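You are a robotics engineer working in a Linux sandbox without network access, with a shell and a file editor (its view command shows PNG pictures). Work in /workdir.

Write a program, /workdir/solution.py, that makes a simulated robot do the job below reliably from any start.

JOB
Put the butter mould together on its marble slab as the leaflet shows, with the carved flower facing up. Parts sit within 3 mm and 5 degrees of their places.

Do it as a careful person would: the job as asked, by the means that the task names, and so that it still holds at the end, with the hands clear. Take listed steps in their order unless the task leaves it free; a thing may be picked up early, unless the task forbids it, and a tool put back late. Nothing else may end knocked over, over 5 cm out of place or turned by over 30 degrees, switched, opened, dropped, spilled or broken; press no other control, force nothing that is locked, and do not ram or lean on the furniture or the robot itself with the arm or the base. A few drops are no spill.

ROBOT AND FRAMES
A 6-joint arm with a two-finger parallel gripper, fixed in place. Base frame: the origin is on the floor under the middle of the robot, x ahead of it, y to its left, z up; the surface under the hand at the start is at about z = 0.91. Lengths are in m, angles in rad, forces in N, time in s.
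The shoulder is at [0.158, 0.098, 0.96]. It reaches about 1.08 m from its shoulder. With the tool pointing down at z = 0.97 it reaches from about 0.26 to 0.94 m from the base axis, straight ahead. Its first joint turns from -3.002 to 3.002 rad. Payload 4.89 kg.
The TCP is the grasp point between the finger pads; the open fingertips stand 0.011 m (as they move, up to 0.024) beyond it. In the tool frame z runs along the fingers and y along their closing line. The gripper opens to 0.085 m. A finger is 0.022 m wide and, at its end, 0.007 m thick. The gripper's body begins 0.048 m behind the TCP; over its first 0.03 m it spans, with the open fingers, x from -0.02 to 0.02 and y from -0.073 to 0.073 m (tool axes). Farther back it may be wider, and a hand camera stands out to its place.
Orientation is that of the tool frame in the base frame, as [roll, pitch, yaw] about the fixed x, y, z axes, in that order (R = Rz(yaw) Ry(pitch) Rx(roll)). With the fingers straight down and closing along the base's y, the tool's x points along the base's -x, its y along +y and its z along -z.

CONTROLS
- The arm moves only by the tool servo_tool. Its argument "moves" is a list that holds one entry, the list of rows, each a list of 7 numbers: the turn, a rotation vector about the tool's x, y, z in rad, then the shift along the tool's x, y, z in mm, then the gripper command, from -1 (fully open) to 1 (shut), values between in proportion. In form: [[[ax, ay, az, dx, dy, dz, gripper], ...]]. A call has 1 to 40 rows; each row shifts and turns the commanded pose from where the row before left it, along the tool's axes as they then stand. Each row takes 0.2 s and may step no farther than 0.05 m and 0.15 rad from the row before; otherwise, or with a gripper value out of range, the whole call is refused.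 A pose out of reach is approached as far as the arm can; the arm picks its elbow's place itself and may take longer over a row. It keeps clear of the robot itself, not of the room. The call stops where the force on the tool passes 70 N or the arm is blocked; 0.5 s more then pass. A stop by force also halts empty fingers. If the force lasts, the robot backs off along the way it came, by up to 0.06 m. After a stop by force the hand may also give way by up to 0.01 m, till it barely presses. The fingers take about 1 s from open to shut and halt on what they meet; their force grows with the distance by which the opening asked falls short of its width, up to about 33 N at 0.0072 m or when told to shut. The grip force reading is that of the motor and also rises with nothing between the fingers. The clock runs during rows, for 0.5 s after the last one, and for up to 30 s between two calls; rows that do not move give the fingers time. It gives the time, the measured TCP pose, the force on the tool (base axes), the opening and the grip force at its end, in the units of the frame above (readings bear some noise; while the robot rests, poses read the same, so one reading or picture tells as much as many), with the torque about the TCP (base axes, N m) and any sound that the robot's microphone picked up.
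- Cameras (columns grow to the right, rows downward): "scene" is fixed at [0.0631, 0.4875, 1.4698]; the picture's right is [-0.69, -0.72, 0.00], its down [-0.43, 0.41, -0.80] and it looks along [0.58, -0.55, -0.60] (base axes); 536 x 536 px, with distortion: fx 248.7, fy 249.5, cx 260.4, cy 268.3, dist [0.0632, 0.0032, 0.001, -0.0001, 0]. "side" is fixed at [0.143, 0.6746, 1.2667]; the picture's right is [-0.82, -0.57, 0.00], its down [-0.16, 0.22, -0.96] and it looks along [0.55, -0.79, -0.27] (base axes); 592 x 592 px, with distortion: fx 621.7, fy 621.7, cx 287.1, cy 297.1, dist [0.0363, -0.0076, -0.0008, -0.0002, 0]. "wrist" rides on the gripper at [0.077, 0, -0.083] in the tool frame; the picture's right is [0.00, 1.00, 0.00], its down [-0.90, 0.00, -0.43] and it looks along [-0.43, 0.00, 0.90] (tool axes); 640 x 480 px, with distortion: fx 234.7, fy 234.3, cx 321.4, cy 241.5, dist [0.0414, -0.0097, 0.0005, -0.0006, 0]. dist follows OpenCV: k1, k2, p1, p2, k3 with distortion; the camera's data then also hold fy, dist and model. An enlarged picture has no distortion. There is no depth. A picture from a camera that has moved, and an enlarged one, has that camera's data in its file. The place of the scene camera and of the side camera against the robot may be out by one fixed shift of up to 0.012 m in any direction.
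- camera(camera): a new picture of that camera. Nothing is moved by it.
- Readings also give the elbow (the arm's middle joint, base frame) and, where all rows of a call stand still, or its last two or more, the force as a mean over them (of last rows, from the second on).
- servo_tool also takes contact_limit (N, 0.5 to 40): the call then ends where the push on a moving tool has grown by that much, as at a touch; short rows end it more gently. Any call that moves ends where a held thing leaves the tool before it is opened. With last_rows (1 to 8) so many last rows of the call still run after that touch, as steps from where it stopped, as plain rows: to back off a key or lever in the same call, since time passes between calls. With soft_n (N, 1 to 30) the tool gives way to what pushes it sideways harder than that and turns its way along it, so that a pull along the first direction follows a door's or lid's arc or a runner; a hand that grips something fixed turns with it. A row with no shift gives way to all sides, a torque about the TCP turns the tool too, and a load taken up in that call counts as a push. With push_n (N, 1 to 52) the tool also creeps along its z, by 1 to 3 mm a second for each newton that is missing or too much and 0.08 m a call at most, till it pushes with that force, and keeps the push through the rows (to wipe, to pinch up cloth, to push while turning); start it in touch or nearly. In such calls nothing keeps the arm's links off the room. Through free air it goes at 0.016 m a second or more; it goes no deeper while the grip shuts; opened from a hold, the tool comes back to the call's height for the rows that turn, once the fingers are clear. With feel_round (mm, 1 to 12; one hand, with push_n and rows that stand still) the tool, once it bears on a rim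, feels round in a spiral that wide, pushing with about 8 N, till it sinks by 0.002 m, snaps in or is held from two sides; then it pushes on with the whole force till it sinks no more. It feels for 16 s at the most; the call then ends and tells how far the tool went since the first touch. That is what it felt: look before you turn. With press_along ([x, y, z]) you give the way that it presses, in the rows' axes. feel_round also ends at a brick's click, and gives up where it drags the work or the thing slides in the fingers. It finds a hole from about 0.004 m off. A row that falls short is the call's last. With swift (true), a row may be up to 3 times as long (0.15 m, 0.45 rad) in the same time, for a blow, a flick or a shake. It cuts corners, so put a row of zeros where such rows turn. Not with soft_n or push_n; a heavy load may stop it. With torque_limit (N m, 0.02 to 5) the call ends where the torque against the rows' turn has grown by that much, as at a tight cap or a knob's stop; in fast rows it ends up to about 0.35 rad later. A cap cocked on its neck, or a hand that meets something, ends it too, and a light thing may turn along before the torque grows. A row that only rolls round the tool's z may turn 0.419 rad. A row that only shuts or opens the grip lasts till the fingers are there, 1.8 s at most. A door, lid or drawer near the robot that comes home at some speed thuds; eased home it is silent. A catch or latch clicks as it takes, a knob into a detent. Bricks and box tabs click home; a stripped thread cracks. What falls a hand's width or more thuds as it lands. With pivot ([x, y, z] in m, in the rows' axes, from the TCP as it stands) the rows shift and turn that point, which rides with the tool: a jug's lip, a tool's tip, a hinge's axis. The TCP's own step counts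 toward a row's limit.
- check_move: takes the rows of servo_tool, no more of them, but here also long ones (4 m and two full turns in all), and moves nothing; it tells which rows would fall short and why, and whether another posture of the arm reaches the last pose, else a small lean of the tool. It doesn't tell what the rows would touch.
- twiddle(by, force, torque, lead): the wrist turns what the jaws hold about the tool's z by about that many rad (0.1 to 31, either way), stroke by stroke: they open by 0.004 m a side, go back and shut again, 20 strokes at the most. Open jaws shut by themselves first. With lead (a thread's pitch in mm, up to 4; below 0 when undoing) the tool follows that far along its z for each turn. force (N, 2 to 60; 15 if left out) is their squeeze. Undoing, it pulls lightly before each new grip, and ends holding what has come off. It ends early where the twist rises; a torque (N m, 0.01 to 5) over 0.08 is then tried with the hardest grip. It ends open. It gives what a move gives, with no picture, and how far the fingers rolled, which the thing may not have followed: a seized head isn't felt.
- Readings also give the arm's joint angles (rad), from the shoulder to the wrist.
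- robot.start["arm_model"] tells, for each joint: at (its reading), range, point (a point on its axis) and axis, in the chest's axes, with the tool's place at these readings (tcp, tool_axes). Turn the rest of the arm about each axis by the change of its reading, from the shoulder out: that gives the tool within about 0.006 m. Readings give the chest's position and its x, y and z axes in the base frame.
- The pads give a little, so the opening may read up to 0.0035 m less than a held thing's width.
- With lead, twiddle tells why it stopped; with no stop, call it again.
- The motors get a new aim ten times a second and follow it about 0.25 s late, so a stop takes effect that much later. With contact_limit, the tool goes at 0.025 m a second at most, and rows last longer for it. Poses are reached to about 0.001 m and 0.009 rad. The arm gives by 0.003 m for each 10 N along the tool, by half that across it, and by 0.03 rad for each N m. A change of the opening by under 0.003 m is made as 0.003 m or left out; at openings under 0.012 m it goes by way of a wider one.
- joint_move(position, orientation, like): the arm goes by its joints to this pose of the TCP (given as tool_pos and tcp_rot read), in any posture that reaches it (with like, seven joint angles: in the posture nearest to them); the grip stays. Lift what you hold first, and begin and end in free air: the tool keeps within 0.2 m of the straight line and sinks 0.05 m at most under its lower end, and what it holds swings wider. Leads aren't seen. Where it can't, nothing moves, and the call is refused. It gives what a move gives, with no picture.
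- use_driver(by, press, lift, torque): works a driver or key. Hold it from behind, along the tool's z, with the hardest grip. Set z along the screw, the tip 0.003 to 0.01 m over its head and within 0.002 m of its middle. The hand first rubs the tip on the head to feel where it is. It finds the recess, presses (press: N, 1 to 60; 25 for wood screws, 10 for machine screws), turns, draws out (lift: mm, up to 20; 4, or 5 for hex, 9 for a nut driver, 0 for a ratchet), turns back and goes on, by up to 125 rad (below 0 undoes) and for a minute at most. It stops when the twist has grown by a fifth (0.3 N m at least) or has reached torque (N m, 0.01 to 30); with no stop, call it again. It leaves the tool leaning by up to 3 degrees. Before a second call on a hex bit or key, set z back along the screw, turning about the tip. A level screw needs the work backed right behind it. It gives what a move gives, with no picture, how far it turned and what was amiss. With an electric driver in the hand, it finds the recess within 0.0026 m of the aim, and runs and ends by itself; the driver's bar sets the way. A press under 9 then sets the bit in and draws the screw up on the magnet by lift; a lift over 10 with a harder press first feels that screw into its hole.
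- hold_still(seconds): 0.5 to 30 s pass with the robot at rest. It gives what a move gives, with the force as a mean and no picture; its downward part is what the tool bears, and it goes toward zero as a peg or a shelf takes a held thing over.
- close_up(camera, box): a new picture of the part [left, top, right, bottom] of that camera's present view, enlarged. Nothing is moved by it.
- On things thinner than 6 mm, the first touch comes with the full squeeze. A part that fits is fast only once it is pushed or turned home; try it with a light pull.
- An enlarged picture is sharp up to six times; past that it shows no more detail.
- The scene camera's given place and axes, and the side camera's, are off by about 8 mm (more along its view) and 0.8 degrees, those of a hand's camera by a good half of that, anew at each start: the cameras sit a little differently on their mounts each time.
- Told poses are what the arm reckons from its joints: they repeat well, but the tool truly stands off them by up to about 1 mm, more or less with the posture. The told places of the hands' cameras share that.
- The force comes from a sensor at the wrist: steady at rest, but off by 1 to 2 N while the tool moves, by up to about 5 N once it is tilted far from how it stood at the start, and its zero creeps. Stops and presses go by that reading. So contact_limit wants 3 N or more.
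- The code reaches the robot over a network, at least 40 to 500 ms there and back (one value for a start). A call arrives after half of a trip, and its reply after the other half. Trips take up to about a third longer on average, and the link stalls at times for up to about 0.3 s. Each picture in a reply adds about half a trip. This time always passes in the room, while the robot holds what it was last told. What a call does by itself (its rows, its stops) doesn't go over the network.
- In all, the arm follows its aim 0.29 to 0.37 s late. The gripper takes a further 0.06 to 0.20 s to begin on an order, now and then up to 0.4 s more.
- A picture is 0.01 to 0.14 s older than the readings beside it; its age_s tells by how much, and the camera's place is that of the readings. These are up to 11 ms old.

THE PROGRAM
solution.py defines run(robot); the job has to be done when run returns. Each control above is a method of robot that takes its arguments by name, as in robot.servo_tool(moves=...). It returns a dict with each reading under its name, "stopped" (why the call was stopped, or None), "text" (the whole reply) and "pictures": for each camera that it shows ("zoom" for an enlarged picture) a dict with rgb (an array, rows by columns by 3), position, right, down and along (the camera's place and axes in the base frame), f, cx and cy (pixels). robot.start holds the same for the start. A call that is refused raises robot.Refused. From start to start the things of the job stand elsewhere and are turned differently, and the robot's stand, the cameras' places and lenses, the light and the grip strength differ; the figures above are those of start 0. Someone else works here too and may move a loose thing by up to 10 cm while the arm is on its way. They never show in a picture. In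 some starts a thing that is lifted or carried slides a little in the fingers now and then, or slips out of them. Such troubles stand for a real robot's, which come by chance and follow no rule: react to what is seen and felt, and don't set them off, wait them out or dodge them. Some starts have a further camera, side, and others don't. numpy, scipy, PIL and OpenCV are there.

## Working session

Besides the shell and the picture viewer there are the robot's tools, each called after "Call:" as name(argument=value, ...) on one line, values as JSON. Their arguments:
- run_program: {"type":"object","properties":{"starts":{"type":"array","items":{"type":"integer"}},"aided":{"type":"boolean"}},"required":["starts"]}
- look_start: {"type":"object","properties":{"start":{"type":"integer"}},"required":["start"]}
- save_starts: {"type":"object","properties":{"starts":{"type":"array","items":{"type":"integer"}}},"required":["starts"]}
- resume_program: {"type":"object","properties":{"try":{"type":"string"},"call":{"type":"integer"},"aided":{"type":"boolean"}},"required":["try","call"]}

Start 0 reads:
t: 0.0
tool_pos: [0.5064, -0.2567, 1.1965]
tcp_rot: [-3.14, -0.002, -3.14]
wrist_force: [0.0, 0.0, 0.0]
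wrist_torque: [0.0, 0.0, 0.0]
width: 0.0852
grip_force: 0.1
joint angles: [-0.785, 0.021, 0.0, 1.412, 1.433, 1.573, -0.785]
elbow: [0.0711, -0.0011, 1.385]
chest position: [-0.0, -0.0001, 0.9601]
chest axes: [[1.0, 0.0004, 0.0], [-0.0004, 1.0, 0.0], [0.0, 0.0, 1.0]]
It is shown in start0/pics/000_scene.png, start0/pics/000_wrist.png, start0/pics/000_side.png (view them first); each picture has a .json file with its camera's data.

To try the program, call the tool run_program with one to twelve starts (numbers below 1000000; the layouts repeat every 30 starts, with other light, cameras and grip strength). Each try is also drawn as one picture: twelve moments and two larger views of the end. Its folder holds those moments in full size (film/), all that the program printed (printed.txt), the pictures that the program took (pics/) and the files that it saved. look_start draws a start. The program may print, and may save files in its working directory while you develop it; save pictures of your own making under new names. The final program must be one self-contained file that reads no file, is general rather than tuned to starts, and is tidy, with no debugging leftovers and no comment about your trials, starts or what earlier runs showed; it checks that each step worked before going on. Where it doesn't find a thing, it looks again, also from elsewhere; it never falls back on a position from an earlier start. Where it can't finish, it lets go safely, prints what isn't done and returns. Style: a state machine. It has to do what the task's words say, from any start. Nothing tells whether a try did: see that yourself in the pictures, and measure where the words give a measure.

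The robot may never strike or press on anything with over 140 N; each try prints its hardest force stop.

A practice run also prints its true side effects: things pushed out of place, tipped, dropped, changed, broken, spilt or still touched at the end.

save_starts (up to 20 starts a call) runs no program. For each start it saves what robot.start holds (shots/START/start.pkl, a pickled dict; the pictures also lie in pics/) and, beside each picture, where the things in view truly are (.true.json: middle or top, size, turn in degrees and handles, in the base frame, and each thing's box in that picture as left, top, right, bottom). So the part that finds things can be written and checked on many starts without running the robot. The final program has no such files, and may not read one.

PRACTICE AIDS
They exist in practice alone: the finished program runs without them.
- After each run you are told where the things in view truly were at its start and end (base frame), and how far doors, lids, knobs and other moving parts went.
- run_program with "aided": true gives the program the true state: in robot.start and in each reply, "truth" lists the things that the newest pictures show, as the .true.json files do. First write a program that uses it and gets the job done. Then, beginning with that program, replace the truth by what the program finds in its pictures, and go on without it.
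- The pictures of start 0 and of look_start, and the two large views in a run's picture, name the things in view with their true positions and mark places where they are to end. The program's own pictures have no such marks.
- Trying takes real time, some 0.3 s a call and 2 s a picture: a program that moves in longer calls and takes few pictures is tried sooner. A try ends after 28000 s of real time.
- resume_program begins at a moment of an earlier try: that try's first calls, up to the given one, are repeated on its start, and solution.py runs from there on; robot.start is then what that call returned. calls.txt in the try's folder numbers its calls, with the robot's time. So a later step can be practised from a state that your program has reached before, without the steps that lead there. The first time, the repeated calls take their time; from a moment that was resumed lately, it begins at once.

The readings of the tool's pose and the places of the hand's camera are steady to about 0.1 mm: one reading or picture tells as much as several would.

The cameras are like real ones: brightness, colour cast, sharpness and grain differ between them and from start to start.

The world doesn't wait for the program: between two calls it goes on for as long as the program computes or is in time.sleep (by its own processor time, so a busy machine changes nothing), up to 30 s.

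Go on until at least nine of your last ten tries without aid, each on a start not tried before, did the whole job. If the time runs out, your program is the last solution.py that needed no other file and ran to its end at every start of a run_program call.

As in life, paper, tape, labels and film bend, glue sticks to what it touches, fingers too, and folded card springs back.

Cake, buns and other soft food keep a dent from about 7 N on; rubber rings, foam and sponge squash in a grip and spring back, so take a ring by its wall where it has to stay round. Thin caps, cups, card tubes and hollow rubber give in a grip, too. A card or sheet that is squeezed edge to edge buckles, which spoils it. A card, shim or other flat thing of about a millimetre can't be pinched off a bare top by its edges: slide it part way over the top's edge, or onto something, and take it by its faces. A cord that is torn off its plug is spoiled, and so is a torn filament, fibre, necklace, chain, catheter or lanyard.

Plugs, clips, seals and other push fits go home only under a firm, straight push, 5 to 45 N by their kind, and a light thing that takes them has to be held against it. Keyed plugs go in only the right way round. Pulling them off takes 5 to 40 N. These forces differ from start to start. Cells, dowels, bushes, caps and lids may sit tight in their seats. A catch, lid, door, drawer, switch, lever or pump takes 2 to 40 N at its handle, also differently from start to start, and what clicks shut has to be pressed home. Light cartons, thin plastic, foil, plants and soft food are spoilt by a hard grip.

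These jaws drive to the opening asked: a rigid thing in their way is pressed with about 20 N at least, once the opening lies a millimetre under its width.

```bash
cd /workdir; ls -laR . | head -50; cat start0/pics/*.json; nproc; python3 -V; python3 -c "import cv2, scipy, numpy; print(cv2.__version__, scipy.__version__, numpy.__version__)"
```

```text
.:
total 16
drwxr-xr-x  4 agent agent 4096 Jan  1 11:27 .
drwxr-xr-x 22 root  root  4096 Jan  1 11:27 ..
drwxr-xr-x  2 agent agent 4096 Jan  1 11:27 pics
drwxr-xr-x  3 agent agent 4096 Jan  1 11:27 start0

./pics:
total 8
drwxr-xr-x 2 agent agent 4096 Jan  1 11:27 .
drwxr-xr-x 4 agent agent 4096 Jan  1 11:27 ..

./start0:
total 12
drwxr-xr-x 3 agent agent 4096 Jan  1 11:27 .
drwxr-xr-x 4 agent agent 4096 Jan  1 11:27 ..
drwxr-xr-x 2 agent agent 4096 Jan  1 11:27 pics

./start0/pics:
total 1336
drwxr-xr-x 2 agent agent   4096 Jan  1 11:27 .
drwxr-xr-x 3 agent agent   4096 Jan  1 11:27 ..
-rw-r--r-- 1 agent agent    275 Jan  1  1970 000_scene.json
-rw-r--r-- 1 agent agent 462200 Jan  1  1970 000_scene.png
-rw-r--r-- 1 agent agent    278 Jan  1  1970 000_side.json
-rw-r--r-- 1 agent agent 473500 Jan  1  1970 000_side.png
-rw-r--r-- 1 agent agent    277 Jan  1  1970 000_wrist.json
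-rw-r--r-- 1 agent agent 409561 Jan  1  1970 000_wrist.png
{"position": [0.0631, 0.4875, 1.4698], "right": [-0.689, -0.7248, 0.0], "down": [-0.4331, 0.4117, -0.8019], "along": [0.5812, -0.5525, -0.5975], "f": 248.7, "cx": 260.4, "cy": 268.3, "fy": 249.5, "dist": [0.0632, 0.0032, 0.001, -0.0001, 0], "model": "radial", "age_s": 0.119}{"position": [0.143, 0.6746, 1.2667], "right": [-0.8218, -0.5698, 0.0], "down": [-0.1559, 0.2248, -0.9619], "along": [0.5481, -0.7904, -0.2735], "f": 621.7, "cx": 287.1, "cy": 297.1, "fy": 621.7, "dist": [0.0363, -0.0076, -0.0008, -0.0002, 0], "model": "radial", "age_s": 0.115}{"position": [0.4296, -0.2572, 1.2799], "right": [-0.0012, 1.0, -0.0026], "down": [0.9035, 0.0023, 0.4287], "along": [0.4287, -0.0018, -0.9035], "f": 234.7, "cx": 321.4, "cy": 241.5, "fy": 234.3, "dist": [0.0414, -0.0097, 0.0005, -0.0006, 0], "model": "radial", "age_s": 0.122}2
Python 3.13.15
4.12.0 1.16.1 2.3.5
```

View /workdir/start0/pics/000_scene.png

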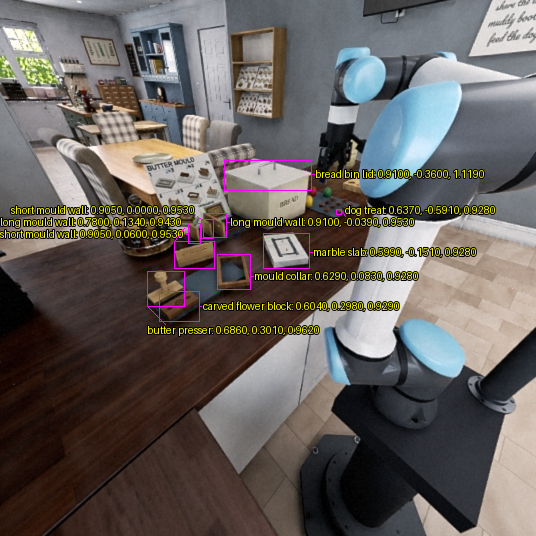

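View /workdir/start0/pics/000_wrist.png

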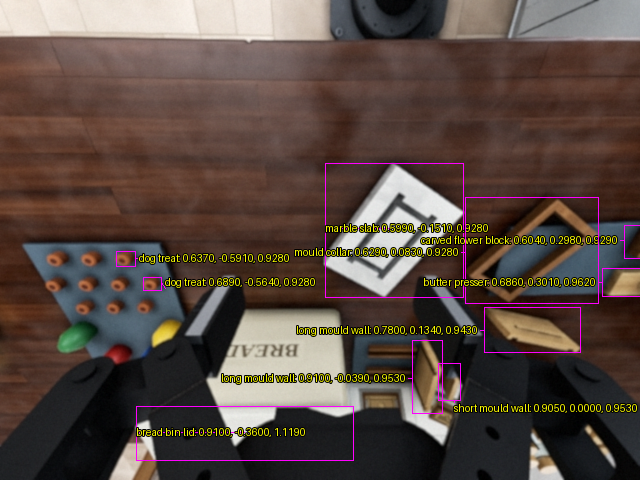

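View /workdir/start0/pics/000_side.png

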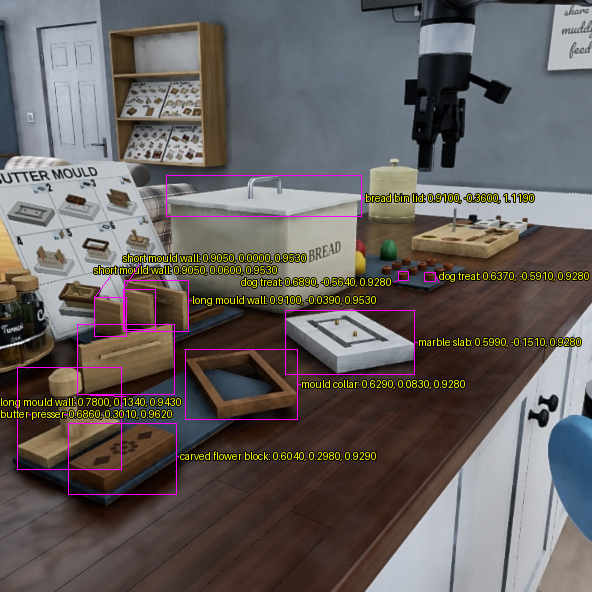

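Call:
save_starts(starts=[0,1,2,3,4,5,6,7,8,9,10,11,12,13,14,15,16,17,18,19])

```text
shots/0: start.pkl, pics/000_scene.true.json, pics/000_wrist.true.json, pics/000_side.true.json
shots/1: start.pkl, pics/000_scene.true.json, pics/000_wrist.true.json, pics/000_side.true.json
shots/2: start.pkl, pics/000_scene.true.json, pics/000_wrist.true.json, pics/000_side.true.json
shots/3: start.pkl, pics/000_scene.true.json, pics/000_wrist.true.json, pics/000_side.true.json
shots/4: start.pkl, pics/000_scene.true.json, pics/000_wrist.true.json, pics/000_side.true.json
shots/5: start.pkl, pics/000_scene.true.json, pics/000_wrist.true.json, pics/000_side.true.json
shots/6: start.pkl, pics/000_scene.true.json, pics/000_wrist.true.json, pics/000_side.true.json
shots/7: start.pkl, pics/000_scene.true.json, pics/000_wrist.true.json, pics/000_side.true.json
shots/8: start.pkl, pics/000_scene.true.json, pics/000_wrist.true.json, pics/000_side.true.json
shots/9: start.pkl, pics/000_scene.true.json, pics/000_wrist.true.json, pics/000_side.true.json
shots/10: start.pkl, pics/000_scene.true.json, pics/000_wrist.true.json, pics/000_side.true.json
shots/11: start.pkl, pics/000_scene.true.json, pics/000_wrist.true.json, pics/000_side.true.json
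shots/12: start.pkl, pics/000_scene.true.json, pics/000_wrist.true.json, pics/000_side.true.json
shots/13: start.pkl, pics/000_scene.true.json, pics/000_wrist.true.json, pics/000_side.true.json
shots/14: start.pkl, pics/000_scene.true.json, pics/000_wrist.true.json, pics/000_side.true.json
shots/15: start.pkl, pics/000_scene.true.json, pics/000_wrist.true.json, pics/000_side.true.json
shots/16: start.pkl, pics/000_scene.true.json, pics/000_wrist.true.json, pics/000_side.true.json
shots/17: start.pkl, pics/000_scene.true.json, pics/000_wrist.true.json, pics/000_side.true.json
shots/18: start.pkl, pics/000_scene.true.json, pics/000_wrist.true.json, pics/000_side.true.json
shots/19: start.pkl, pics/000_scene.true.json, pics/000_wrist.true.json, pics/000_side.true.json
```

```bash
cd /workdir; ls -R shots/0; cat shots/0/pics/*side*.true.json; python3 -c "
import pickle
d=pickle.load(open('shots/0/start.pkl','rb'))
for k,v in d.items():
    if k!='pictures': print(k,':',v)
for k,v in d['pictures'].items(): print(k,{a:(b if a!='rgb' else b.shape) for a,b in v.items()})
"
```

```text
shots/0:
pics
start.pkl

shots/0/pics:
000_scene.json
000_scene.png
000_scene.true.json
000_side.json
000_side.png
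000_side.true.json
000_wrist.json
000_wrist.png
000_wrist.true.json
{"time_s": 0.0, "things": [{"name": "marble slab", "centre": [0.599, -0.151, 0.928], "size": [0.19, 0.13, 0.036], "yaw": -32.0, "tilt": 0, "foot_top_z": [0.91, 0.946], "box": [285, 310, 414, 374]}, {"name": "long mould wall", "centre": [0.91, -0.039, 0.953], "size": [0.136, 0.017, 0.066], "yaw": -179.0, "tilt": 0, "foot_top_z": [0.92, 0.986], "box": [124, 280, 188, 331]}, {"name": "short mould wall", "centre": [0.905, 0.06, 0.953], "size": [0.01, 0.061, 0.066], "yaw": -90.0, "tilt": 0, "foot_top_z": [0.92, 0.986], "box": [94, 297, 126, 336]}, {"name": "long mould wall", "centre": [0.78, 0.134, 0.943], "size": [0.136, 0.017, 0.066], "yaw": -104.0, "tilt": 0, "foot_top_z": [0.91, 0.976], "box": [77, 324, 174, 394]}, {"name": "short mould wall", "centre": [0.905, 0.0, 0.953], "size": [0.01, 0.061, 0.066], "yaw": -90.0, "tilt": 0, "foot_top_z": [0.92, 0.986], "box": [123, 289, 155, 329]}, {"name": "carved flower block", "centre": [0.604, 0.298, 0.929], "size": [0.098, 0.05, 0.018], "yaw": -87.0, "tilt": 0, "foot_top_z": [0.92, 0.938], "box": [68, 423, 176, 494]}, {"name": "mould collar", "centre": [0.629, 0.083, 0.928], "size": [0.162, 0.102, 0.016], "yaw": -33.0, "tilt": 0, "foot_top_z": [0.92, 0.936], "box": [185, 349, 297, 419]}, {"name": "butter presser", "centre": [0.686, 0.301, 0.962], "size": [0.097, 0.049, 0.084], "yaw": -87.0, "tilt": 0, "foot_top_z": [0.92, 1.004], "box": [17, 367, 121, 469]}, {"name": "bread bin lid", "centre": [0.91, -0.36, 1.119], "size": [0.278, 0.298, 0.062], "yaw": 90.0, "tilt": 0, "foot_top_z": [1.088, 1.15], "handles": [[0.91, -0.36, 1.143]], "box": [166, 175, 361, 216]}, {"name": "dog treat", "centre": [0.689, -0.564, 0.928], "size": [0.022, 0.022, 0.016], "yaw": -90.0, "tilt":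 0, "foot_top_z": [0.92, 0.936], "box": [398, 271, 408, 280]}, {"name": "dog treat", "centre": [0.637, -0.591, 0.928], "size": [0.022, 0.022, 0.016], "yaw": -90.0, "tilt": 0, "foot_top_z": [0.92, 0.936], "box": [424, 272, 435, 281]}]}stopped : None
text : t: 0.0
tool_pos: [0.5064, -0.2567, 1.1965]
tcp_rot: [-3.14, -0.002, -3.14]
wrist_force: [0.0, 0.0, 0.0]
wrist_torque: [0.0, 0.0, 0.0]
width: 0.0852
grip_force: 0.1
joint angles: [-0.785, 0.021, 0.0, 1.412, 1.433, 1.573, -0.785]
elbow: [0.0711, -0.0011, 1.385]
chest position: [-0.0, -0.0001, 0.9601]
chest axes: [[1.0, 0.0004, 0.0], [-0.0004, 1.0, 0.0], [0.0, 0.0, 1.0]]
t : 0.0
tool_pos : [0.5064, -0.2567, 1.1965]
tcp_rot : [-3.14, -0.002, -3.14]
wrist_force : [0.0, 0.0, 0.0]
wrist_torque : [0.0, 0.0, 0.0]
width : 0.0852
grip_force : 0.1
joint angles : [-0.785, 0.021, 0.0, 1.412, 1.433, 1.573, -0.785]
elbow : [0.0711, -0.0011, 1.385]
chest position : [-0.0, -0.0001, 0.9601]
chest axes : [[1.0, 0.0004, 0.0], [-0.0004, 1.0, 0.0], [0.0, 0.0, 1.0]]
arm_model : {'at': [-0.78453, 0.02129, 0.0, 1.4118, 1.43309, 1.57254, -0.78592], 'range': [[-2.96706, 2.96706], [-1.65806, 1.95477], [0.0, 0.0], [0.03491, 2.86234], [-1.15192, 4.76475], [-2.96706, 2.96706], [-3.05433, 3.05433]], 'point': [[0.06, 0.0, 0.0], [0.1575, 0.0977, 0.0], [0.1575, 0.0977, 0.0], [0.0714, -0.0015, 0.4249], [0.3462, -0.2758, 0.4787], [0.4359, -0.1859, 0.4787], [0.5065, -0.2567, 0.3787]], 'axis': [[0.0, 0.0, 1.0], [0.7065, 0.7077, 0.0], [0.0, 0.0, 0.0], [0.7065, 0.7077, 0.0], [-0.7065, -0.7077, 0.0], [-0.7077, 0.7065, 0.0001], [-0.0014, -0.0012, -1.0]], 'slides': [False, False, False, False, False, False, False], 'tcp': [0.5063, -0.2569, 0.2366], 'tool_axes': [[-1.0, -0.0013, 0.0014], [-0.0013, 1.0, -0.0012], [-0.0014, -0.0012, -1.0]]}
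scene {'position': array([0.0631, 0.4875, 1.4698]), 'right': array([-0.689 , -0.7248,  0.    ]), 'down': array([-0.4331,  0.4117, -0.8019]), 'along': array([ 0.5812, -0.5525, -0.5975]), 'f': 248.7, 'cx': 260.4, 'cy': 268.3, 'fy': 249.5, 'dist': array([ 0.0632,  0.0032,  0.001 , -0.0001,  0.    ]), 'model': 'radial', 'age_s': 0.119, 'rgb': (536, 536, 3)}
wrist {'position': array([ 0.4296, -0.2572,  1.2799]), 'right': array([-0.0012,  1.    , -0.0026]), 'down': array([0.9035, 0.0023, 0.4287]), 'along': array([ 0.4287, -0.0018, -0.9035]), 'f': 234.7, 'cx': 321.4, 'cy': 241.5, 'fy': 234.3, 'dist': array([ 0.0414, -0.0097,  0.0005, -0.0006,  0.    ]), 'model': 'radial', 'age_s': 0.122, 'rgb': (480, 640, 3)}
side {'position': array([0.143 , 0.6746, 1.2667]), 'right': array([-0.8218, -0.5698,  0.    ]), 'down': array([-0.1559,  0.2248, -0.9619]), 'along': array([ 0.5481, -0.7904, -0.2735]), 'f': 621.7, 'cx': 287.1, 'cy': 297.1, 'fy': 621.7, 'dist': array([ 0.0363, -0.0076, -0.0008, -0.0002,  0.    ]), 'model': 'radial', 'age_s': 0.115, 'rgb': (592, 592, 3)}
```

Call:
save_starts(starts=[20,21,22,23,24,25,26,27,28,29,30,31,32,33,34,35,36,37,38,39])

```text
shots/20: start.pkl, pics/000_scene.true.json, pics/000_wrist.true.json, pics/000_side.true.json
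shots/21: start.pkl, pics/000_scene.true.json, pics/000_wrist.true.json, pics/000_side.true.json
shots/22: start.pkl, pics/000_scene.true.json, pics/000_wrist.true.json, pics/000_side.true.json
shots/23: start.pkl, pics/000_scene.true.json, pics/000_wrist.true.json, pics/000_side.true.json
shots/24: start.pkl, pics/000_scene.true.json, pics/000_wrist.true.json, pics/000_side.true.json
shots/25: start.pkl, pics/000_scene.true.json, pics/000_wrist.true.json, pics/000_side.true.json
shots/26: start.pkl, pics/000_scene.true.json, pics/000_wrist.true.json, pics/000_side.true.json
shots/27: start.pkl, pics/000_scene.true.json, pics/000_wrist.true.json, pics/000_side.true.json
shots/28: start.pkl, pics/000_scene.true.json, pics/000_wrist.true.json, pics/000_side.true.json
shots/29: start.pkl, pics/000_scene.true.json, pics/000_wrist.true.json, pics/000_side.true.json
shots/30: start.pkl, pics/000_scene.true.json, pics/000_wrist.true.json, pics/000_side.true.json
shots/31: start.pkl, pics/000_scene.true.json, pics/000_wrist.true.json, pics/000_side.true.json
shots/32: start.pkl, pics/000_scene.true.json, pics/000_wrist.true.json, pics/000_side.true.json
shots/33: start.pkl, pics/000_scene.true.json, pics/000_wrist.true.json, pics/000_side.true.json
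shots/34: start.pkl, pics/000_scene.true.json, pics/000_wrist.true.json, pics/000_side.true.json
shots/35: start.pkl, pics/000_scene.true.json, pics/000_wrist.true.json, pics/000_side.true.json
shots/36: start.pkl, pics/000_scene.true.json, pics/000_wrist.true.json, pics/000_side.true.json
shots/37: start.pkl, pics/000_scene.true.json, pics/000_wrist.true.json, pics/000_side.true.json
shots/38: start.pkl, pics/000_scene.true.json, pics/000_wrist.true.json, pics/000_side.true.json
shots/39: start.pkl, pics/000_scene.true.json, pics/000_wrist.true.json, pics/000_side.true.json
```

```bash
cd /workdir; cat > tools_list.py <<'E'
import json,glob,pickle,sys
for s in range(40):
    d=pickle.load(open(f'shots/{s}/start.pkl','rb'))
    th={}
    for f in glob.glob(f'shots/{s}/pics/*.true.json'):
        for t in json.load(open(f))['things']:
            th[(t['name'],tuple(t['centre']))]=t
    print('---',s,d['tool_pos'],d['tcp_rot'],list(d['pictures']), d['chest position'], d['arm_model']['point'][1])
    for k,t in sorted(th.items()):
        if any(w in t['name'] for w in ('mould','slab','block','presser')):
            print('   ',t['name'],t['centre'],t['size'],t['yaw'],t['tilt'],t['foot_top_z'])
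    print('    other:',sorted(set(t['name'] for t in th.values() if not any(w in t['name'] for w in ('mould','slab','block','presser')))))
E
python3 tools_list.py | head -220
```

```text
--- 0 [0.5064, -0.2567, 1.1965] [-3.14, -0.002, -3.14] ['scene', 'wrist', 'side'] [-0.0, -0.0001, 0.9601] [0.1575, 0.0977, 0.0]
    butter presser [0.686, 0.301, 0.962] [0.097, 0.049, 0.084] -87.0 0 [0.92, 1.004]
    carved flower block [0.604, 0.298, 0.929] [0.098, 0.05, 0.018] -87.0 0 [0.92, 0.938]
    long mould wall [0.78, 0.134, 0.943] [0.136, 0.017, 0.066] -104.0 0 [0.91, 0.976]
    long mould wall [0.91, -0.039, 0.953] [0.136, 0.017, 0.066] -179.0 0 [0.92, 0.986]
    marble slab [0.599, -0.151, 0.928] [0.19, 0.13, 0.036] -32.0 0 [0.91, 0.946]
    mould collar [0.629, 0.083, 0.928] [0.162, 0.102, 0.016] -33.0 0 [0.92, 0.936]
    short mould wall [0.905, 0.0, 0.953] [0.01, 0.061, 0.066] -90.0 0 [0.92, 0.986]
    short mould wall [0.905, 0.06, 0.953] [0.01, 0.061, 0.066] -90.0 0 [0.92, 0.986]
    other: ['bread bin lid', 'dog treat']
--- 1 [0.5413, 0.0804, 1.2102] [3.142, 0.0, -3.141] ['scene', 'wrist', 'side'] [-0.0, -0.0001, 0.9599] [0.0756, 0.1371, 0.0]
    butter presser [0.738, 0.278, 0.962] [0.097, 0.049, 0.084] -86.0 0 [0.92, 1.004]
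    carved flower block [0.656, 0.271, 0.929] [0.098, 0.05, 0.018] -86.0 0 [0.92, 0.938]
    long mould wall [0.747, 0.098, 0.953] [0.136, 0.017, 0.066] 76.0 0 [0.92, 0.986]
    long mould wall [0.771, -0.118, 0.943] [0.136, 0.017, 0.066] 107.0 0 [0.91, 0.976]
    marble slab [0.612, -0.194, 0.928] [0.19, 0.13, 0.036] -8.0 0 [0.91, 0.946]
    mould collar [0.64, 0.043, 0.925] [0.162, 0.102, 0.016] 88.0 5 [0.91, 0.941]
    short mould wall [0.905, -0.05, 0.953] [0.01, 0.061, 0.066] -90.0 0 [0.92, 0.986]
    short mould wall [0.905, 0.01, 0.953] [0.01, 0.061, 0.066] -90.0 0 [0.92, 0.986]
    other: ['butter print board']
--- 2 [0.1947, 0.1249, 0.8678] [-3.1, -0.377, -3.133] ['scene', 'wrist', 'side'] [-0.0, 0.0001, 0.96] [0.0588, 0.138, 0.0]
    butter presser [0.61, 0.28, 0.962] [0.097, 0.049, 0.084] -80.0 0 [0.92, 1.004]
    carved flower block [0.53, 0.265, 0.929] [0.098, 0.05, 0.018] -80.0 0 [0.92, 0.938]
    long mould wall [0.603, -0.109, 0.943] [0.136, 0.017, 0.066] 17.0 0 [0.91, 0.976]
    long mould wall [0.793, -0.101, 0.953] [0.136, 0.017, 0.066] -176.0 0 [0.92, 0.986]
    marble slab [0.53, -0.27, 0.928] [0.19, 0.13, 0.036] -84.0 0 [0.91, 0.946]
    mould collar [0.497, 0.063, 0.925] [0.162, 0.102, 0.016] -21.0 4 [0.91, 0.94]
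    short mould wall [0.795, 0.005, 0.953] [0.01, 0.061, 0.066] -89.0 0 [0.92, 0.986]
    short mould wall [0.797, -0.055, 0.953] [0.01, 0.061, 0.066] -89.0 0 [0.92, 0.986]
    other: ['butter print board']
--- 3 [0.4854, 0.2885, 1.2299] [3.142, 0.0, 3.141] ['scene', 'wrist', 'side'] [0.0002, -0.0, 0.96] [0.015, 0.1304, 0.0]
    butter presser [0.532, 0.191, 0.962] [0.097, 0.049, 0.084] -90.0 0 [0.92, 1.004]
    carved flower block [0.45, 0.19, 0.929] [0.098, 0.05, 0.018] -90.0 0 [0.92, 0.938]
    long mould wall [0.612, -0.28, 0.924] [0.136, 0.017, 0.066] 148.0 99 [0.91, 0.938]
    long mould wall [0.641, -0.128, 0.951] [0.136, 0.017, 0.066] 15.0 7 [0.91, 0.992]
    marble slab [0.451, -0.185, 0.928] [0.19, 0.13, 0.036] 11.0 0 [0.91, 0.946]
    mould collar [0.459, 0.02, 0.928] [0.162, 0.102, 0.016] 143.0 0 [0.92, 0.936]
    short mould wall [0.733, -0.085, 0.953] [0.01, 0.061, 0.066] -94.0 0 [0.92, 0.986]
    short mould wall [0.737, -0.025, 0.953] [0.01, 0.061, 0.066] -94.0 0 [0.92, 0.986]
    other: ['butter print board']
--- 4 [0.548, -0.3435, 1.2112] [-3.14, -0.002, 3.14] ['scene', 'wrist', 'side'] [0.0001, 0.0001, 0.9598] [0.1627, 0.0922, 0.0]
    butter presser [0.618, 0.298, 0.962] [0.097, 0.049, 0.084] -94.0 0 [0.92, 1.004]
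    carved flower block [0.536, 0.304, 0.929] [0.098, 0.05, 0.018] -94.0 0 [0.92, 0.938]
    long mould wall [0.673, 0.086, 0.924] [0.136, 0.017, 0.066] 108.0 84 [0.91, 0.939]
    long mould wall [0.76, -0.116, 0.953] [0.136, 0.017, 0.066] -91.0 0 [0.92, 0.986]
    marble slab [0.58, -0.104, 0.928] [0.19, 0.13, 0.036] 97.0 0 [0.91, 0.946]
    mould collar [0.431, 0.14, 0.924] [0.162, 0.102, 0.016] -29.0 4 [0.91, 0.938]
    short mould wall [0.799, -0.006, 0.953] [0.01, 0.061, 0.066] -91.0 0 [0.92, 0.986]
    short mould wall [0.8, 0.054, 0.953] [0.01, 0.061, 0.066] -91.0 0 [0.92, 0.986]
    other: ['bread bin', 'bread bin lid', 'dog treat', 'yellow cone']
--- 5 [0.3815, 0.1187, 1.068] [-3.141, 0.0, 3.138] ['scene', 'wrist', 'side'] [0.0001, 0.0001, 0.96] [0.0666, 0.1378, 0.0]
    butter presser [0.621, 0.262, 0.962] [0.097, 0.049, 0.084] -90.0 0 [0.92, 1.004]
    carved flower block [0.539, 0.262, 0.929] [0.098, 0.05, 0.018] -90.0 0 [0.92, 0.938]
    long mould wall [0.663, -0.07, 0.943] [0.136, 0.017, 0.066] 112.0 0 [0.91, 0.976]
    long mould wall [0.748, -0.221, 0.953] [0.136, 0.017, 0.066] -24.0 0 [0.92, 0.986]
    marble slab [0.498, -0.116, 0.928] [0.19, 0.13, 0.036] 162.0 0 [0.91, 0.946]
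    mould collar [0.535, 0.089, 0.928] [0.162, 0.102, 0.016] -17.0 0 [0.92, 0.936]
    short mould wall [0.805, -0.05, 0.953] [0.01, 0.061, 0.066] -90.0 0 [0.92, 0.986]
    short mould wall [0.805, 0.01, 0.953] [0.01, 0.061, 0.066] -90.0 0 [0.92, 0.986]
    other: ['butter print board']
--- 6 [0.4234, 0.2134, 1.2587] [3.141, 0.0, -3.142] ['scene', 'wrist', 'side'] [0.0001, -0.0002, 0.96] [0.0316, 0.1351, 0.0]
    butter presser [0.622, 0.227, 0.962] [0.097, 0.049, 0.084] -76.0 0 [0.92, 1.004]
    carved flower block [0.542, 0.207, 0.929] [0.098, 0.05, 0.018] -76.0 0 [0.92, 0.938]
    long mould wall [0.619, -0.197, 0.943] [0.136, 0.017, 0.066] -2.0 0 [0.91, 0.976]
    long mould wall [0.765, -0.168, 0.943] [0.136, 0.017, 0.066] -101.0 0 [0.91, 0.976]
    marble slab [0.593, -0.377, 0.928] [0.19, 0.13, 0.036] 23.0 0 [0.91, 0.946]
    mould collar [0.61, 0.026, 0.928] [0.162, 0.102, 0.016] 11.0 0 [0.92, 0.936]
    short mould wall [0.905, -0.1, 0.953] [0.01, 0.061, 0.066] -90.0 0 [0.92, 0.986]
    short mould wall [0.905, -0.04, 0.953] [0.01, 0.061, 0.066] -90.0 0 [0.92, 0.986]
    other: ['butter print board']
--- 7 [0.4728, 0.059, 1.217] [3.141, 0.0, -3.141] ['scene', 'wrist', 'side'] [-0.0, -0.0002, 0.96] [0.0855, 0.1356, 0.0]
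    butter presser [0.73, 0.3, 0.962] [0.097, 0.049, 0.084] -107.0 0 [0.92, 1.004]
    carved flower block [0.651, 0.325, 0.929] [0.098, 0.05, 0.018] -107.0 0 [0.92, 0.938]
    long mould wall [0.744, -0.038, 0.943] [0.136, 0.017, 0.066] 29.0 0 [0.91, 0.976]
    long mould wall [0.943, -0.11, 0.953] [0.136, 0.017, 0.066] 90.0 0 [0.92, 0.986]
    marble slab [0.559, -0.244, 0.928] [0.19, 0.13, 0.036] 129.0 0 [0.91, 0.946]
    mould collar [0.584, 0.151, 0.928] [0.162, 0.102, 0.016] -20.0 0 [0.92, 0.936]
    short mould wall [0.905, 0.0, 0.953] [0.01, 0.061, 0.066] -90.0 0 [0.92, 0.986]
    short mould wall [0.905, 0.06, 0.953] [0.01, 0.061, 0.066] -90.0 0 [0.92, 0.986]
    other: ['butter print board']
--- 8 [0.1943, 0.1251, 0.8673] [-3.098, -0.377, -3.135] ['scene', 'wrist', 'side'] [-0.0001, 0.0001, 0.9601] [0.0587, 0.138, 0.0]
    butter presser [0.525, 0.28, 0.962] [0.097, 0.049, 0.084] -75.0 0 [0.92, 1.004]
    carved flower block [0.445, 0.259, 0.929] [0.098, 0.05, 0.018] -75.0 0 [0.92, 0.938]
    long mould wall [0.725, 0.052, 0.952] [0.136, 0.017, 0.066] 178.0 8 [0.91, 0.994]
    long mould wall [0.778, -0.163, 0.953] [0.136, 0.017, 0.066] -97.0 0 [0.92, 0.986]
    marble slab [0.498, -0.18, 0.928] [0.19, 0.13, 0.036] -145.0 0 [0.91, 0.946]
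    mould collar [0.459, 0.128, 0.928] [0.162, 0.102, 0.016] -176.0 0 [0.92, 0.936]
    short mould wall [0.798, -0.044, 0.953] [0.01, 0.061, 0.066] -94.0 0 [0.92, 0.986]
    short mould wall [0.802, 0.015, 0.953] [0.01, 0.061, 0.066] -94.0 0 [0.92, 0.986]
    other: ['butter print board']
--- 9 [0.5056, 0.1377, 1.2241] [3.141, -0.003, -3.142] ['scene', 'wrist', 'side'] [-0.0, -0.0, 0.9602] [0.0589, 0.138, 0.0]
    butter presser [0.593, 0.308, 0.962] [0.097, 0.049, 0.084] -84.0 0 [0.92, 1.004]
    carved flower block [0.511, 0.3, 0.929] [0.098, 0.05, 0.018] -84.0 0 [0.92, 0.938]
    long mould wall [0.746, -0.123, 0.943] [0.136, 0.017, 0.066] 122.0 0 [0.91, 0.976]
    long mould wall [0.868, -0.11, 0.953] [0.136, 0.017, 0.066] -90.0 0 [0.92, 0.986]
    marble slab [0.553, -0.082, 0.928] [0.19, 0.13, 0.036] 103.0 0 [0.91, 0.946]
    mould collar [0.516, 0.156, 0.928] [0.162, 0.102, 0.016] 171.0 0 [0.92, 0.936]
    short mould wall [0.905, 0.0, 0.953] [0.01, 0.061, 0.066] -90.0 0 [0.92, 0.986]
    short mould wall [0.905, 0.06, 0.953] [0.01, 0.061, 0.066] -90.0 0 [0.92, 0.986]
    other: ['butter print board']
--- 10 [0.5075, 0.0991, 1.1674] [3.14, 0.0, -3.142] ['scene', 'wrist', 'side'] [-0.0001, -0.0, 0.96] [0.071, 0.1376, 0.0]
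    butter presser [0.593, 0.297, 0.962] [0.097, 0.049, 0.084] -87.0 0 [0.92, 1.004]
    carved flower block [0.511, 0.293, 0.929] [0.098, 0.05, 0.018] -87.0 0 [0.92, 0.938]
    long mould wall [0.668, -0.037, 0.943] [0.136, 0.017, 0.066] 137.0 0 [0.91, 0.976]
    long mould wall [0.822, -0.124, 0.953] [0.136, 0.017, 0.066] 90.0 0 [0.92, 0.986]
    marble slab [0.503, -0.24, 0.928] [0.19, 0.13, 0.036] 12.0 0 [0.91, 0.946]
    mould collar [0.43, 0.073, 0.924] [0.162, 0.102, 0.016] 163.0 4 [0.91, 0.938]
    short mould wall [0.855, 0.0, 0.953] [0.01, 0.061, 0.066] -90.0 0 [0.92, 0.986]
    short mould wall [0.855, 0.06, 0.953] [0.01, 0.061, 0.066] -90.0 0 [0.92, 0.986]
    other: ['butter print board', 'spice jar']
--- 11 [0.4358, -0.2586, 1.2349] [-3.142, 0.001, -3.14] ['scene', 'wrist', 'side'] [0.0, -0.0, 0.9599] [0.1682, 0.0856, 0.0]
    butter presser [0.614, 0.288, 0.962] [0.097, 0.049, 0.084] -68.0 0 [0.92, 1.004]
    carved flower block [0.538, 0.258, 0.929] [0.098, 0.05, 0.018] -68.0 0 [0.92, 0.938]
    long mould wall [0.769, -0.195, 0.92] [0.136, 0.017, 0.066] -47.0 97 [0.908, 0.933]
    long mould wall [0.775, 0.008, 0.943] [0.136, 0.017, 0.066] 97.0 0 [0.91, 0.976]
    marble slab [0.613, -0.306, 0.928] [0.19, 0.13, 0.036] 124.0 0 [0.91, 0.946]
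    mould collar [0.591, 0.15, 0.928] [0.162, 0.102, 0.016] 22.0 0 [0.92, 0.936]
    short mould wall [0.905, -0.05, 0.953] [0.01, 0.061, 0.066] -90.0 0 [0.92, 0.986]
    short mould wall [0.905, 0.01, 0.953] [0.01, 0.061, 0.066] -90.0 0 [0.92, 0.986]
    other: []
--- 12 [0.4098, -0.3561, 1.2049] [-3.138, 0.002, -3.14] ['scene', 'wrist', 'side'] [-0.0001, 0.0002, 0.9599] [0.1808, 0.0667, 0.0]
    butter presser [0.752, 0.302, 0.962] [0.097, 0.049, 0.084] -81.0 0 [0.92, 1.004]
    carved flower block [0.671, 0.29, 0.929] [0.098, 0.05, 0.018] -81.0 0 [0.92, 0.938]
    long mould wall [0.811, -0.171, 0.943] [0.136, 0.017, 0.066] 152.0 0 [0.91, 0.976]
    long mould wall [0.934, 0.031, 0.953] [0.136, 0.017, 0.066] -179.0 0 [0.92, 0.986]
    marble slab [0.611, -0.224, 0.928] [0.19, 0.13, 0.036] 34.0 0 [0.91, 0.946]
    mould collar [0.689, 0.001, 0.923] [0.162, 0.102, 0.016] -24.0 6 [0.91, 0.937]
    short mould wall [0.938, 0.063, 0.953] [0.01, 0.061, 0.066] -89.0 0 [0.92, 0.986]
    short mould wall [0.939, 0.003, 0.953] [0.01, 0.061, 0.066] -89.0 0 [0.92, 0.986]
    other: []
--- 13 [0.419, 0.2231, 1.2276] [-3.14, -0.002, -3.14] ['scene', 'wrist', 'side'] [0.0, -0.0001, 0.9598] [0.0281, 0.1343, 0.0]
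    butter presser [0.699, 0.201, 0.962] [0.097, 0.049, 0.084] -86.0 0 [0.92, 1.004]
    carved flower block [0.617, 0.195, 0.929] [0.098, 0.05, 0.018] -86.0 0 [0.92, 0.938]
    long mould wall [0.793, -0.197, 0.943] [0.136, 0.017, 0.066] -91.0 0 [0.91, 0.976]
    long mould wall [0.812, 0.068, 0.943] [0.136, 0.017, 0.066] -116.0 0 [0.91, 0.976]
    marble slab [0.651, -0.28, 0.928] [0.19, 0.13, 0.036] 178.0 0 [0.91, 0.946]
    mould collar [0.645, -0.083, 0.925] [0.162, 0.102, 0.016] 46.0 5 [0.91, 0.941]
    short mould wall [0.905, -0.1, 0.953] [0.01, 0.061, 0.066] -90.0 0 [0.92, 0.986]
    short mould wall [0.905, -0.04, 0.953] [0.01, 0.061, 0.066] -90.0 0 [0.92, 0.986]
    other: ['butter print board']
--- 14 [0.5217, -0.2046, 1.1932] [3.141, 0.0, -3.141] ['scene', 'wrist', 'side'] [0.0, -0.0, 0.9601] [0.1474, 0.1068, 0.0]
    butter presser [0.742, 0.334, 0.962] [0.097, 0.049, 0.084] -96.0 0 [0.92, 1.004]
    carved flower block [0.661, 0.343, 0.929] [0.098, 0.05, 0.018] -96.0 0 [0.92, 0.938]
    long mould wall [0.824, 0.0, 0.953] [0.136, 0.017, 0.066] -79.0 0 [0.92, 0.986]
    long mould wall [0.928, -0.123, 0.953] [0.136, 0.017, 0.066] 92.0 0 [0.92, 0.986]
    marble slab [0.581, -0.109, 0.928] [0.19, 0.13, 0.036] 5.0 0 [0.91, 0.946]
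    mould collar [0.699, 0.146, 0.928] [0.162, 0.102, 0.016] -62.0 0 [0.92, 0.936]
    short mould wall [0.885, 0.046, 0.953] [0.01, 0.061, 0.066] -88.0 0 [0.92, 0.986]
    short mould wall [0.887, -0.014, 0.953] [0.01, 0.061, 0.066] -88.0 0 [0.92, 0.986]
    other: ['bread bin lid']
--- 15 [0.5014, -0.1344, 1.2003] [3.142, 0.0, 3.141] ['scene', 'wrist', 'side'] [-0.0, 0.0001, 0.9601] [0.1368, 0.1146, 0.0]
    butter presser [0.553, 0.295, 0.962] [0.097, 0.049, 0.084] -90.0 0 [0.92, 1.004]
    carved flower block [0.471, 0.295, 0.929] [0.098, 0.05, 0.018] -90.0 0 [0.92, 0.938]
    long mould wall [0.64, -0.011, 0.924] [0.136, 0.017, 0.066] 50.0 93 [0.91, 0.937]
    long mould wall [0.808, -0.114, 0.953] [0.136, 0.017, 0.066] 87.0 0 [0.92, 0.986]
    marble slab [0.522, -0.251, 0.928] [0.19, 0.13, 0.036] -134.0 0 [0.91, 0.946]
    mould collar [0.395, 0.008, 0.918] [0.162, 0.102, 0.016] 120.0 0 [0.91, 0.926]
    short mould wall [0.776, -0.002, 0.953] [0.01, 0.061, 0.066] -93.0 0 [0.92, 0.986]
    short mould wall [0.779, 0.058, 0.953] [0.01, 0.061, 0.066] -93.0 0 [0.92, 0.986]
    other: ['bread bin', 'bread bin lid', 'butter print board', 'butter wall board']
--- 16 [0.4876, -0.1832, 1.2397] [-3.142, 0.0, -3.14] ['scene', 'wrist', 'side'] [-0.0002, 0.0, 0.9598] [0.1486, 0.1058, 0.0]
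    butter presser [0.592, 0.29, 0.962] [0.097, 0.049, 0.084] -95.0 0 [0.92, 1.004]
    carved flower block [0.511, 0.297, 0.929] [0.098, 0.05, 0.018] -95.0 0 [0.92, 0.938]
    long mould wall [0.656, -0.093, 0.943] [0.136, 0.017, 0.066] 149.0 0 [0.91, 0.976]
    long mould wall [0.872, -0.092, 0.953] [0.136, 0.017, 0.066] 99.0 0 [0.92, 0.986]
    marble slab [0.562, -0.25, 0.928] [0.19, 0.13, 0.036] -179.0 0 [0.91, 0.946]
    mould collar [0.417, 0.135, 0.924] [0.162, 0.102, 0.016] -119.0 4 [0.91, 0.938]
    short mould wall [0.809, 0.071, 0.953] [0.01, 0.061, 0.066] -81.0 0 [0.92, 0.986]
    short mould wall [0.818, 0.011, 0.953] [0.01, 0.061, 0.066] -81.0 0 [0.92, 0.986]
    other: ['bread bin lid']
--- 17 [0.4956, -0.2622, 1.2066] [3.142, 0.0, -3.14] ['scene', 'wrist', 'side'] [-0.0, -0.0001, 0.96] [0.1598, 0.0953, 0.0]
    butter presser [0.69, 0.286, 0.962] [0.097, 0.049, 0.084] -80.0 0 [0.92, 1.004]
    carved flower block [0.609, 0.272, 0.929] [0.098, 0.05, 0.018] -80.0 0 [0.92, 0.938]
    long mould wall [0.703, -0.061, 0.943] [0.136, 0.017, 0.066] 99.0 0 [0.91, 0.976]
    long mould wall [0.859, -0.142, 0.953] [0.136, 0.017, 0.066] 82.0 0 [0.92, 0.986]
    marble slab [0.582, -0.267, 0.928] [0.19, 0.13, 0.036] 108.0 0 [0.91, 0.946]
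    mould collar [0.513, -0.072, 0.918] [0.162, 0.102, 0.016] 11.0 0 [0.91, 0.926]
    short mould wall [0.855, -0.05, 0.953] [0.01, 0.061, 0.066] -90.0 0 [0.92, 0.986]
    short mould wall [0.855, 0.01, 0.953] [0.01, 0.061, 0.066] -90.0 0 [0.92, 0.986]
    other: ['bread bin lid']
--- 18 [0.4286, 0.118, 1.1713] [3.141, 0.002, -3.14] ['scene', 'wrist', 'side'] [-0.0, 0.0001, 0.96] [0.0661, 0.1379, 0.0]
    butter presser [0.584, 0.385, 0.962] [0.097, 0.049, 0.084] -77.0 0 [0.92, 1.004]
    carved flower block [0.504, 0.366, 0.929] [0.098, 0.05, 0.018] -77.0 0 [0.92, 0.938]
    long mould wall [0.728, 0.11, 0.943] [0.136, 0.017, 0.066] -73.0 0 [0.91, 0.976]
    long mould wall [0.893, -0.06, 0.953] [0.136, 0.017, 0.066] 90.0 0 [0.92, 0.986]
    marble slab [0.605, -0.113, 0.928] [0.19, 0.13, 0.036] -110.0 0 [0.91, 0.946]
    mould collar [0.501, 0.133, 0.925] [0.162, 0.102, 0.016] 6.0 4 [0.91, 0.94]
    short mould wall [0.855, 0.05, 0.953] [0.01, 0.061, 0.066] -90.0 0 [0.92, 0.986]
    short mould wall [0.855, 0.11, 0.953] [0.01, 0.061, 0.066] -90.0 0 [0.92, 0.986]
    other: ['butter print board']
--- 19 [0.5591, -0.0402, 1.2028] [3.142, 0.0, 3.141] ['scene', 'wrist', 'side'] [-0.0, -0.0001, 0.9599] [0.1075, 0.1296, 0.0]
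    butter presser [0.619, 0.298, 0.962] [0.097, 0.049, 0.084] -90.0 0 [0.92, 1.004]
    carved flower block [0.537, 0.298, 0.929] [0.098, 0.05, 0.018] -90.0 0 [0.92, 0.938]
    long mould wall [0.713, -0.015, 0.943] [0.136, 0.017, 0.066] -94.0 0 [0.91, 0.976]
    long mould wall [0.854, -0.125, 0.953] [0.136, 0.017, 0.066] -71.0 0 [0.92, 0.986]
    marble slab [0.568, -0.131, 0.928] [0.19, 0.13, 0.036] 41.0 0 [0.91, 0.946]
    mould collar [0.538, 0.126, 0.928] [0.162, 0.102, 0.016] -170.0 0 [0.92, 0.936]
    short mould wall [0.843, 0.068, 0.953] [0.01, 0.061, 0.066] -88.0 0 [0.92, 0.986]
    short mould wall [0.845, 0.008, 0.953] [0.01, 0.061, 0.066] -88.0 0 [0.92, 0.986]
    other: ['butter print board', 'butter wall board']
--- 20 [0.3711, 0.2951, 1.2383] [3.141, 0.0, -3.141] ['scene', 'wrist', 'side'] [-0.0001, 0.0, 0.9601] [0.0011, 0.1248, 0.0]
    butter presser [0.74, 0.363, 0.962] [0.097, 0.049, 0.084] -99.0 0 [0.92, 1.004]
    carved flower block [0.659, 0.375, 0.929] [0.098, 0.05, 0.018] -99.0 0 [0.92, 0.938]
    long mould wall [0.654, -0.067, 0.943] [0.136, 0.017, 0.066] -11.0 0 [0.91, 0.976]
    long mould wall [0.822, 0.265, 0.943] [0.136, 0.017, 0.066] -88.0 0 [0.91, 0.976]
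    marble slab [0.63, -0.229, 0.928] [0.19, 0.13, 0.036] -172.0 0 [0.91, 0.946]
    mould collar [0.574, 0.142, 0.924] [0.162, 0.102, 0.016] -148.0 4 [0.91, 0.939]
    short mould wall [0.896, 0.093, 0.953] [0.01, 0.061, 0.066] -87.0 0 [0.92, 0.986]
    short mould wall [0.899, 0.033, 0.953] [0.01, 0.061, 0.066] -87.0 0 [0.92, 0.986]
    other: []
--- 21 [0.3431, -0.3267, 1.2582] [-3.14, 0.002, -3.14] ['scene', 'wrist', 'side'] [0.0002, 0.0001, 0.9599] [0.1872, 0.0535, 0.0]
    butter presser [0.656, 0.266, 0.962] [0.097, 0.049, 0.084] -94.0 0 [0.92, 1.004]
    carved flower block [0.574, 0.272, 0.929] [0.098, 0.05, 0.018] -94.0 0 [0.92, 0.938]
    long mould wall [0.72, 0.027, 0.943] [0.136, 0.017, 0.066] -67.0 0 [0.91, 0.976]
    long mould wall [0.893, -0.16, 0.953] [0.136, 0.017, 0.066] 90.0 0 [0.92, 0.986]
    marble slab [0.556, -0.329, 0.928] [0.19, 0.13, 0.036] -81.0 0 [0.91, 0.946]
    mould collar [0.552, 0.007, 0.926] [0.162, 0.102, 0.016] -138.0 5 [0.91, 0.941]
    short mould wall [0.855, -0.05, 0.953] [0.01, 0.061, 0.066] -90.0 0 [0.92, 0.986]
    short mould wall [0.855, 0.01, 0.953] [0.01, 0.061, 0.066] -90.0 0 [0.92, 0.986]
    other: []Traceback (most recent call last):
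  File "/workdir/tools_list.py", line 8, in <module>
    print('---',s,d['tool_pos'],d['tcp_rot'],list(d['pictures']), d['chest position'], d['arm_model']['point'][1])
    ~~~~~^^^^^^^^^^^^^^^^^^^^^^^^^^^^^^^^^^^^^^^^^^^^^^^^^^^^^^^^^^^^^^^^^^^^^^^^^^^^^^^^^^^^^^^^^^^^^^^^^^^^^^^^^
BrokenPipeError: [Errno 32] Broken pipe
```

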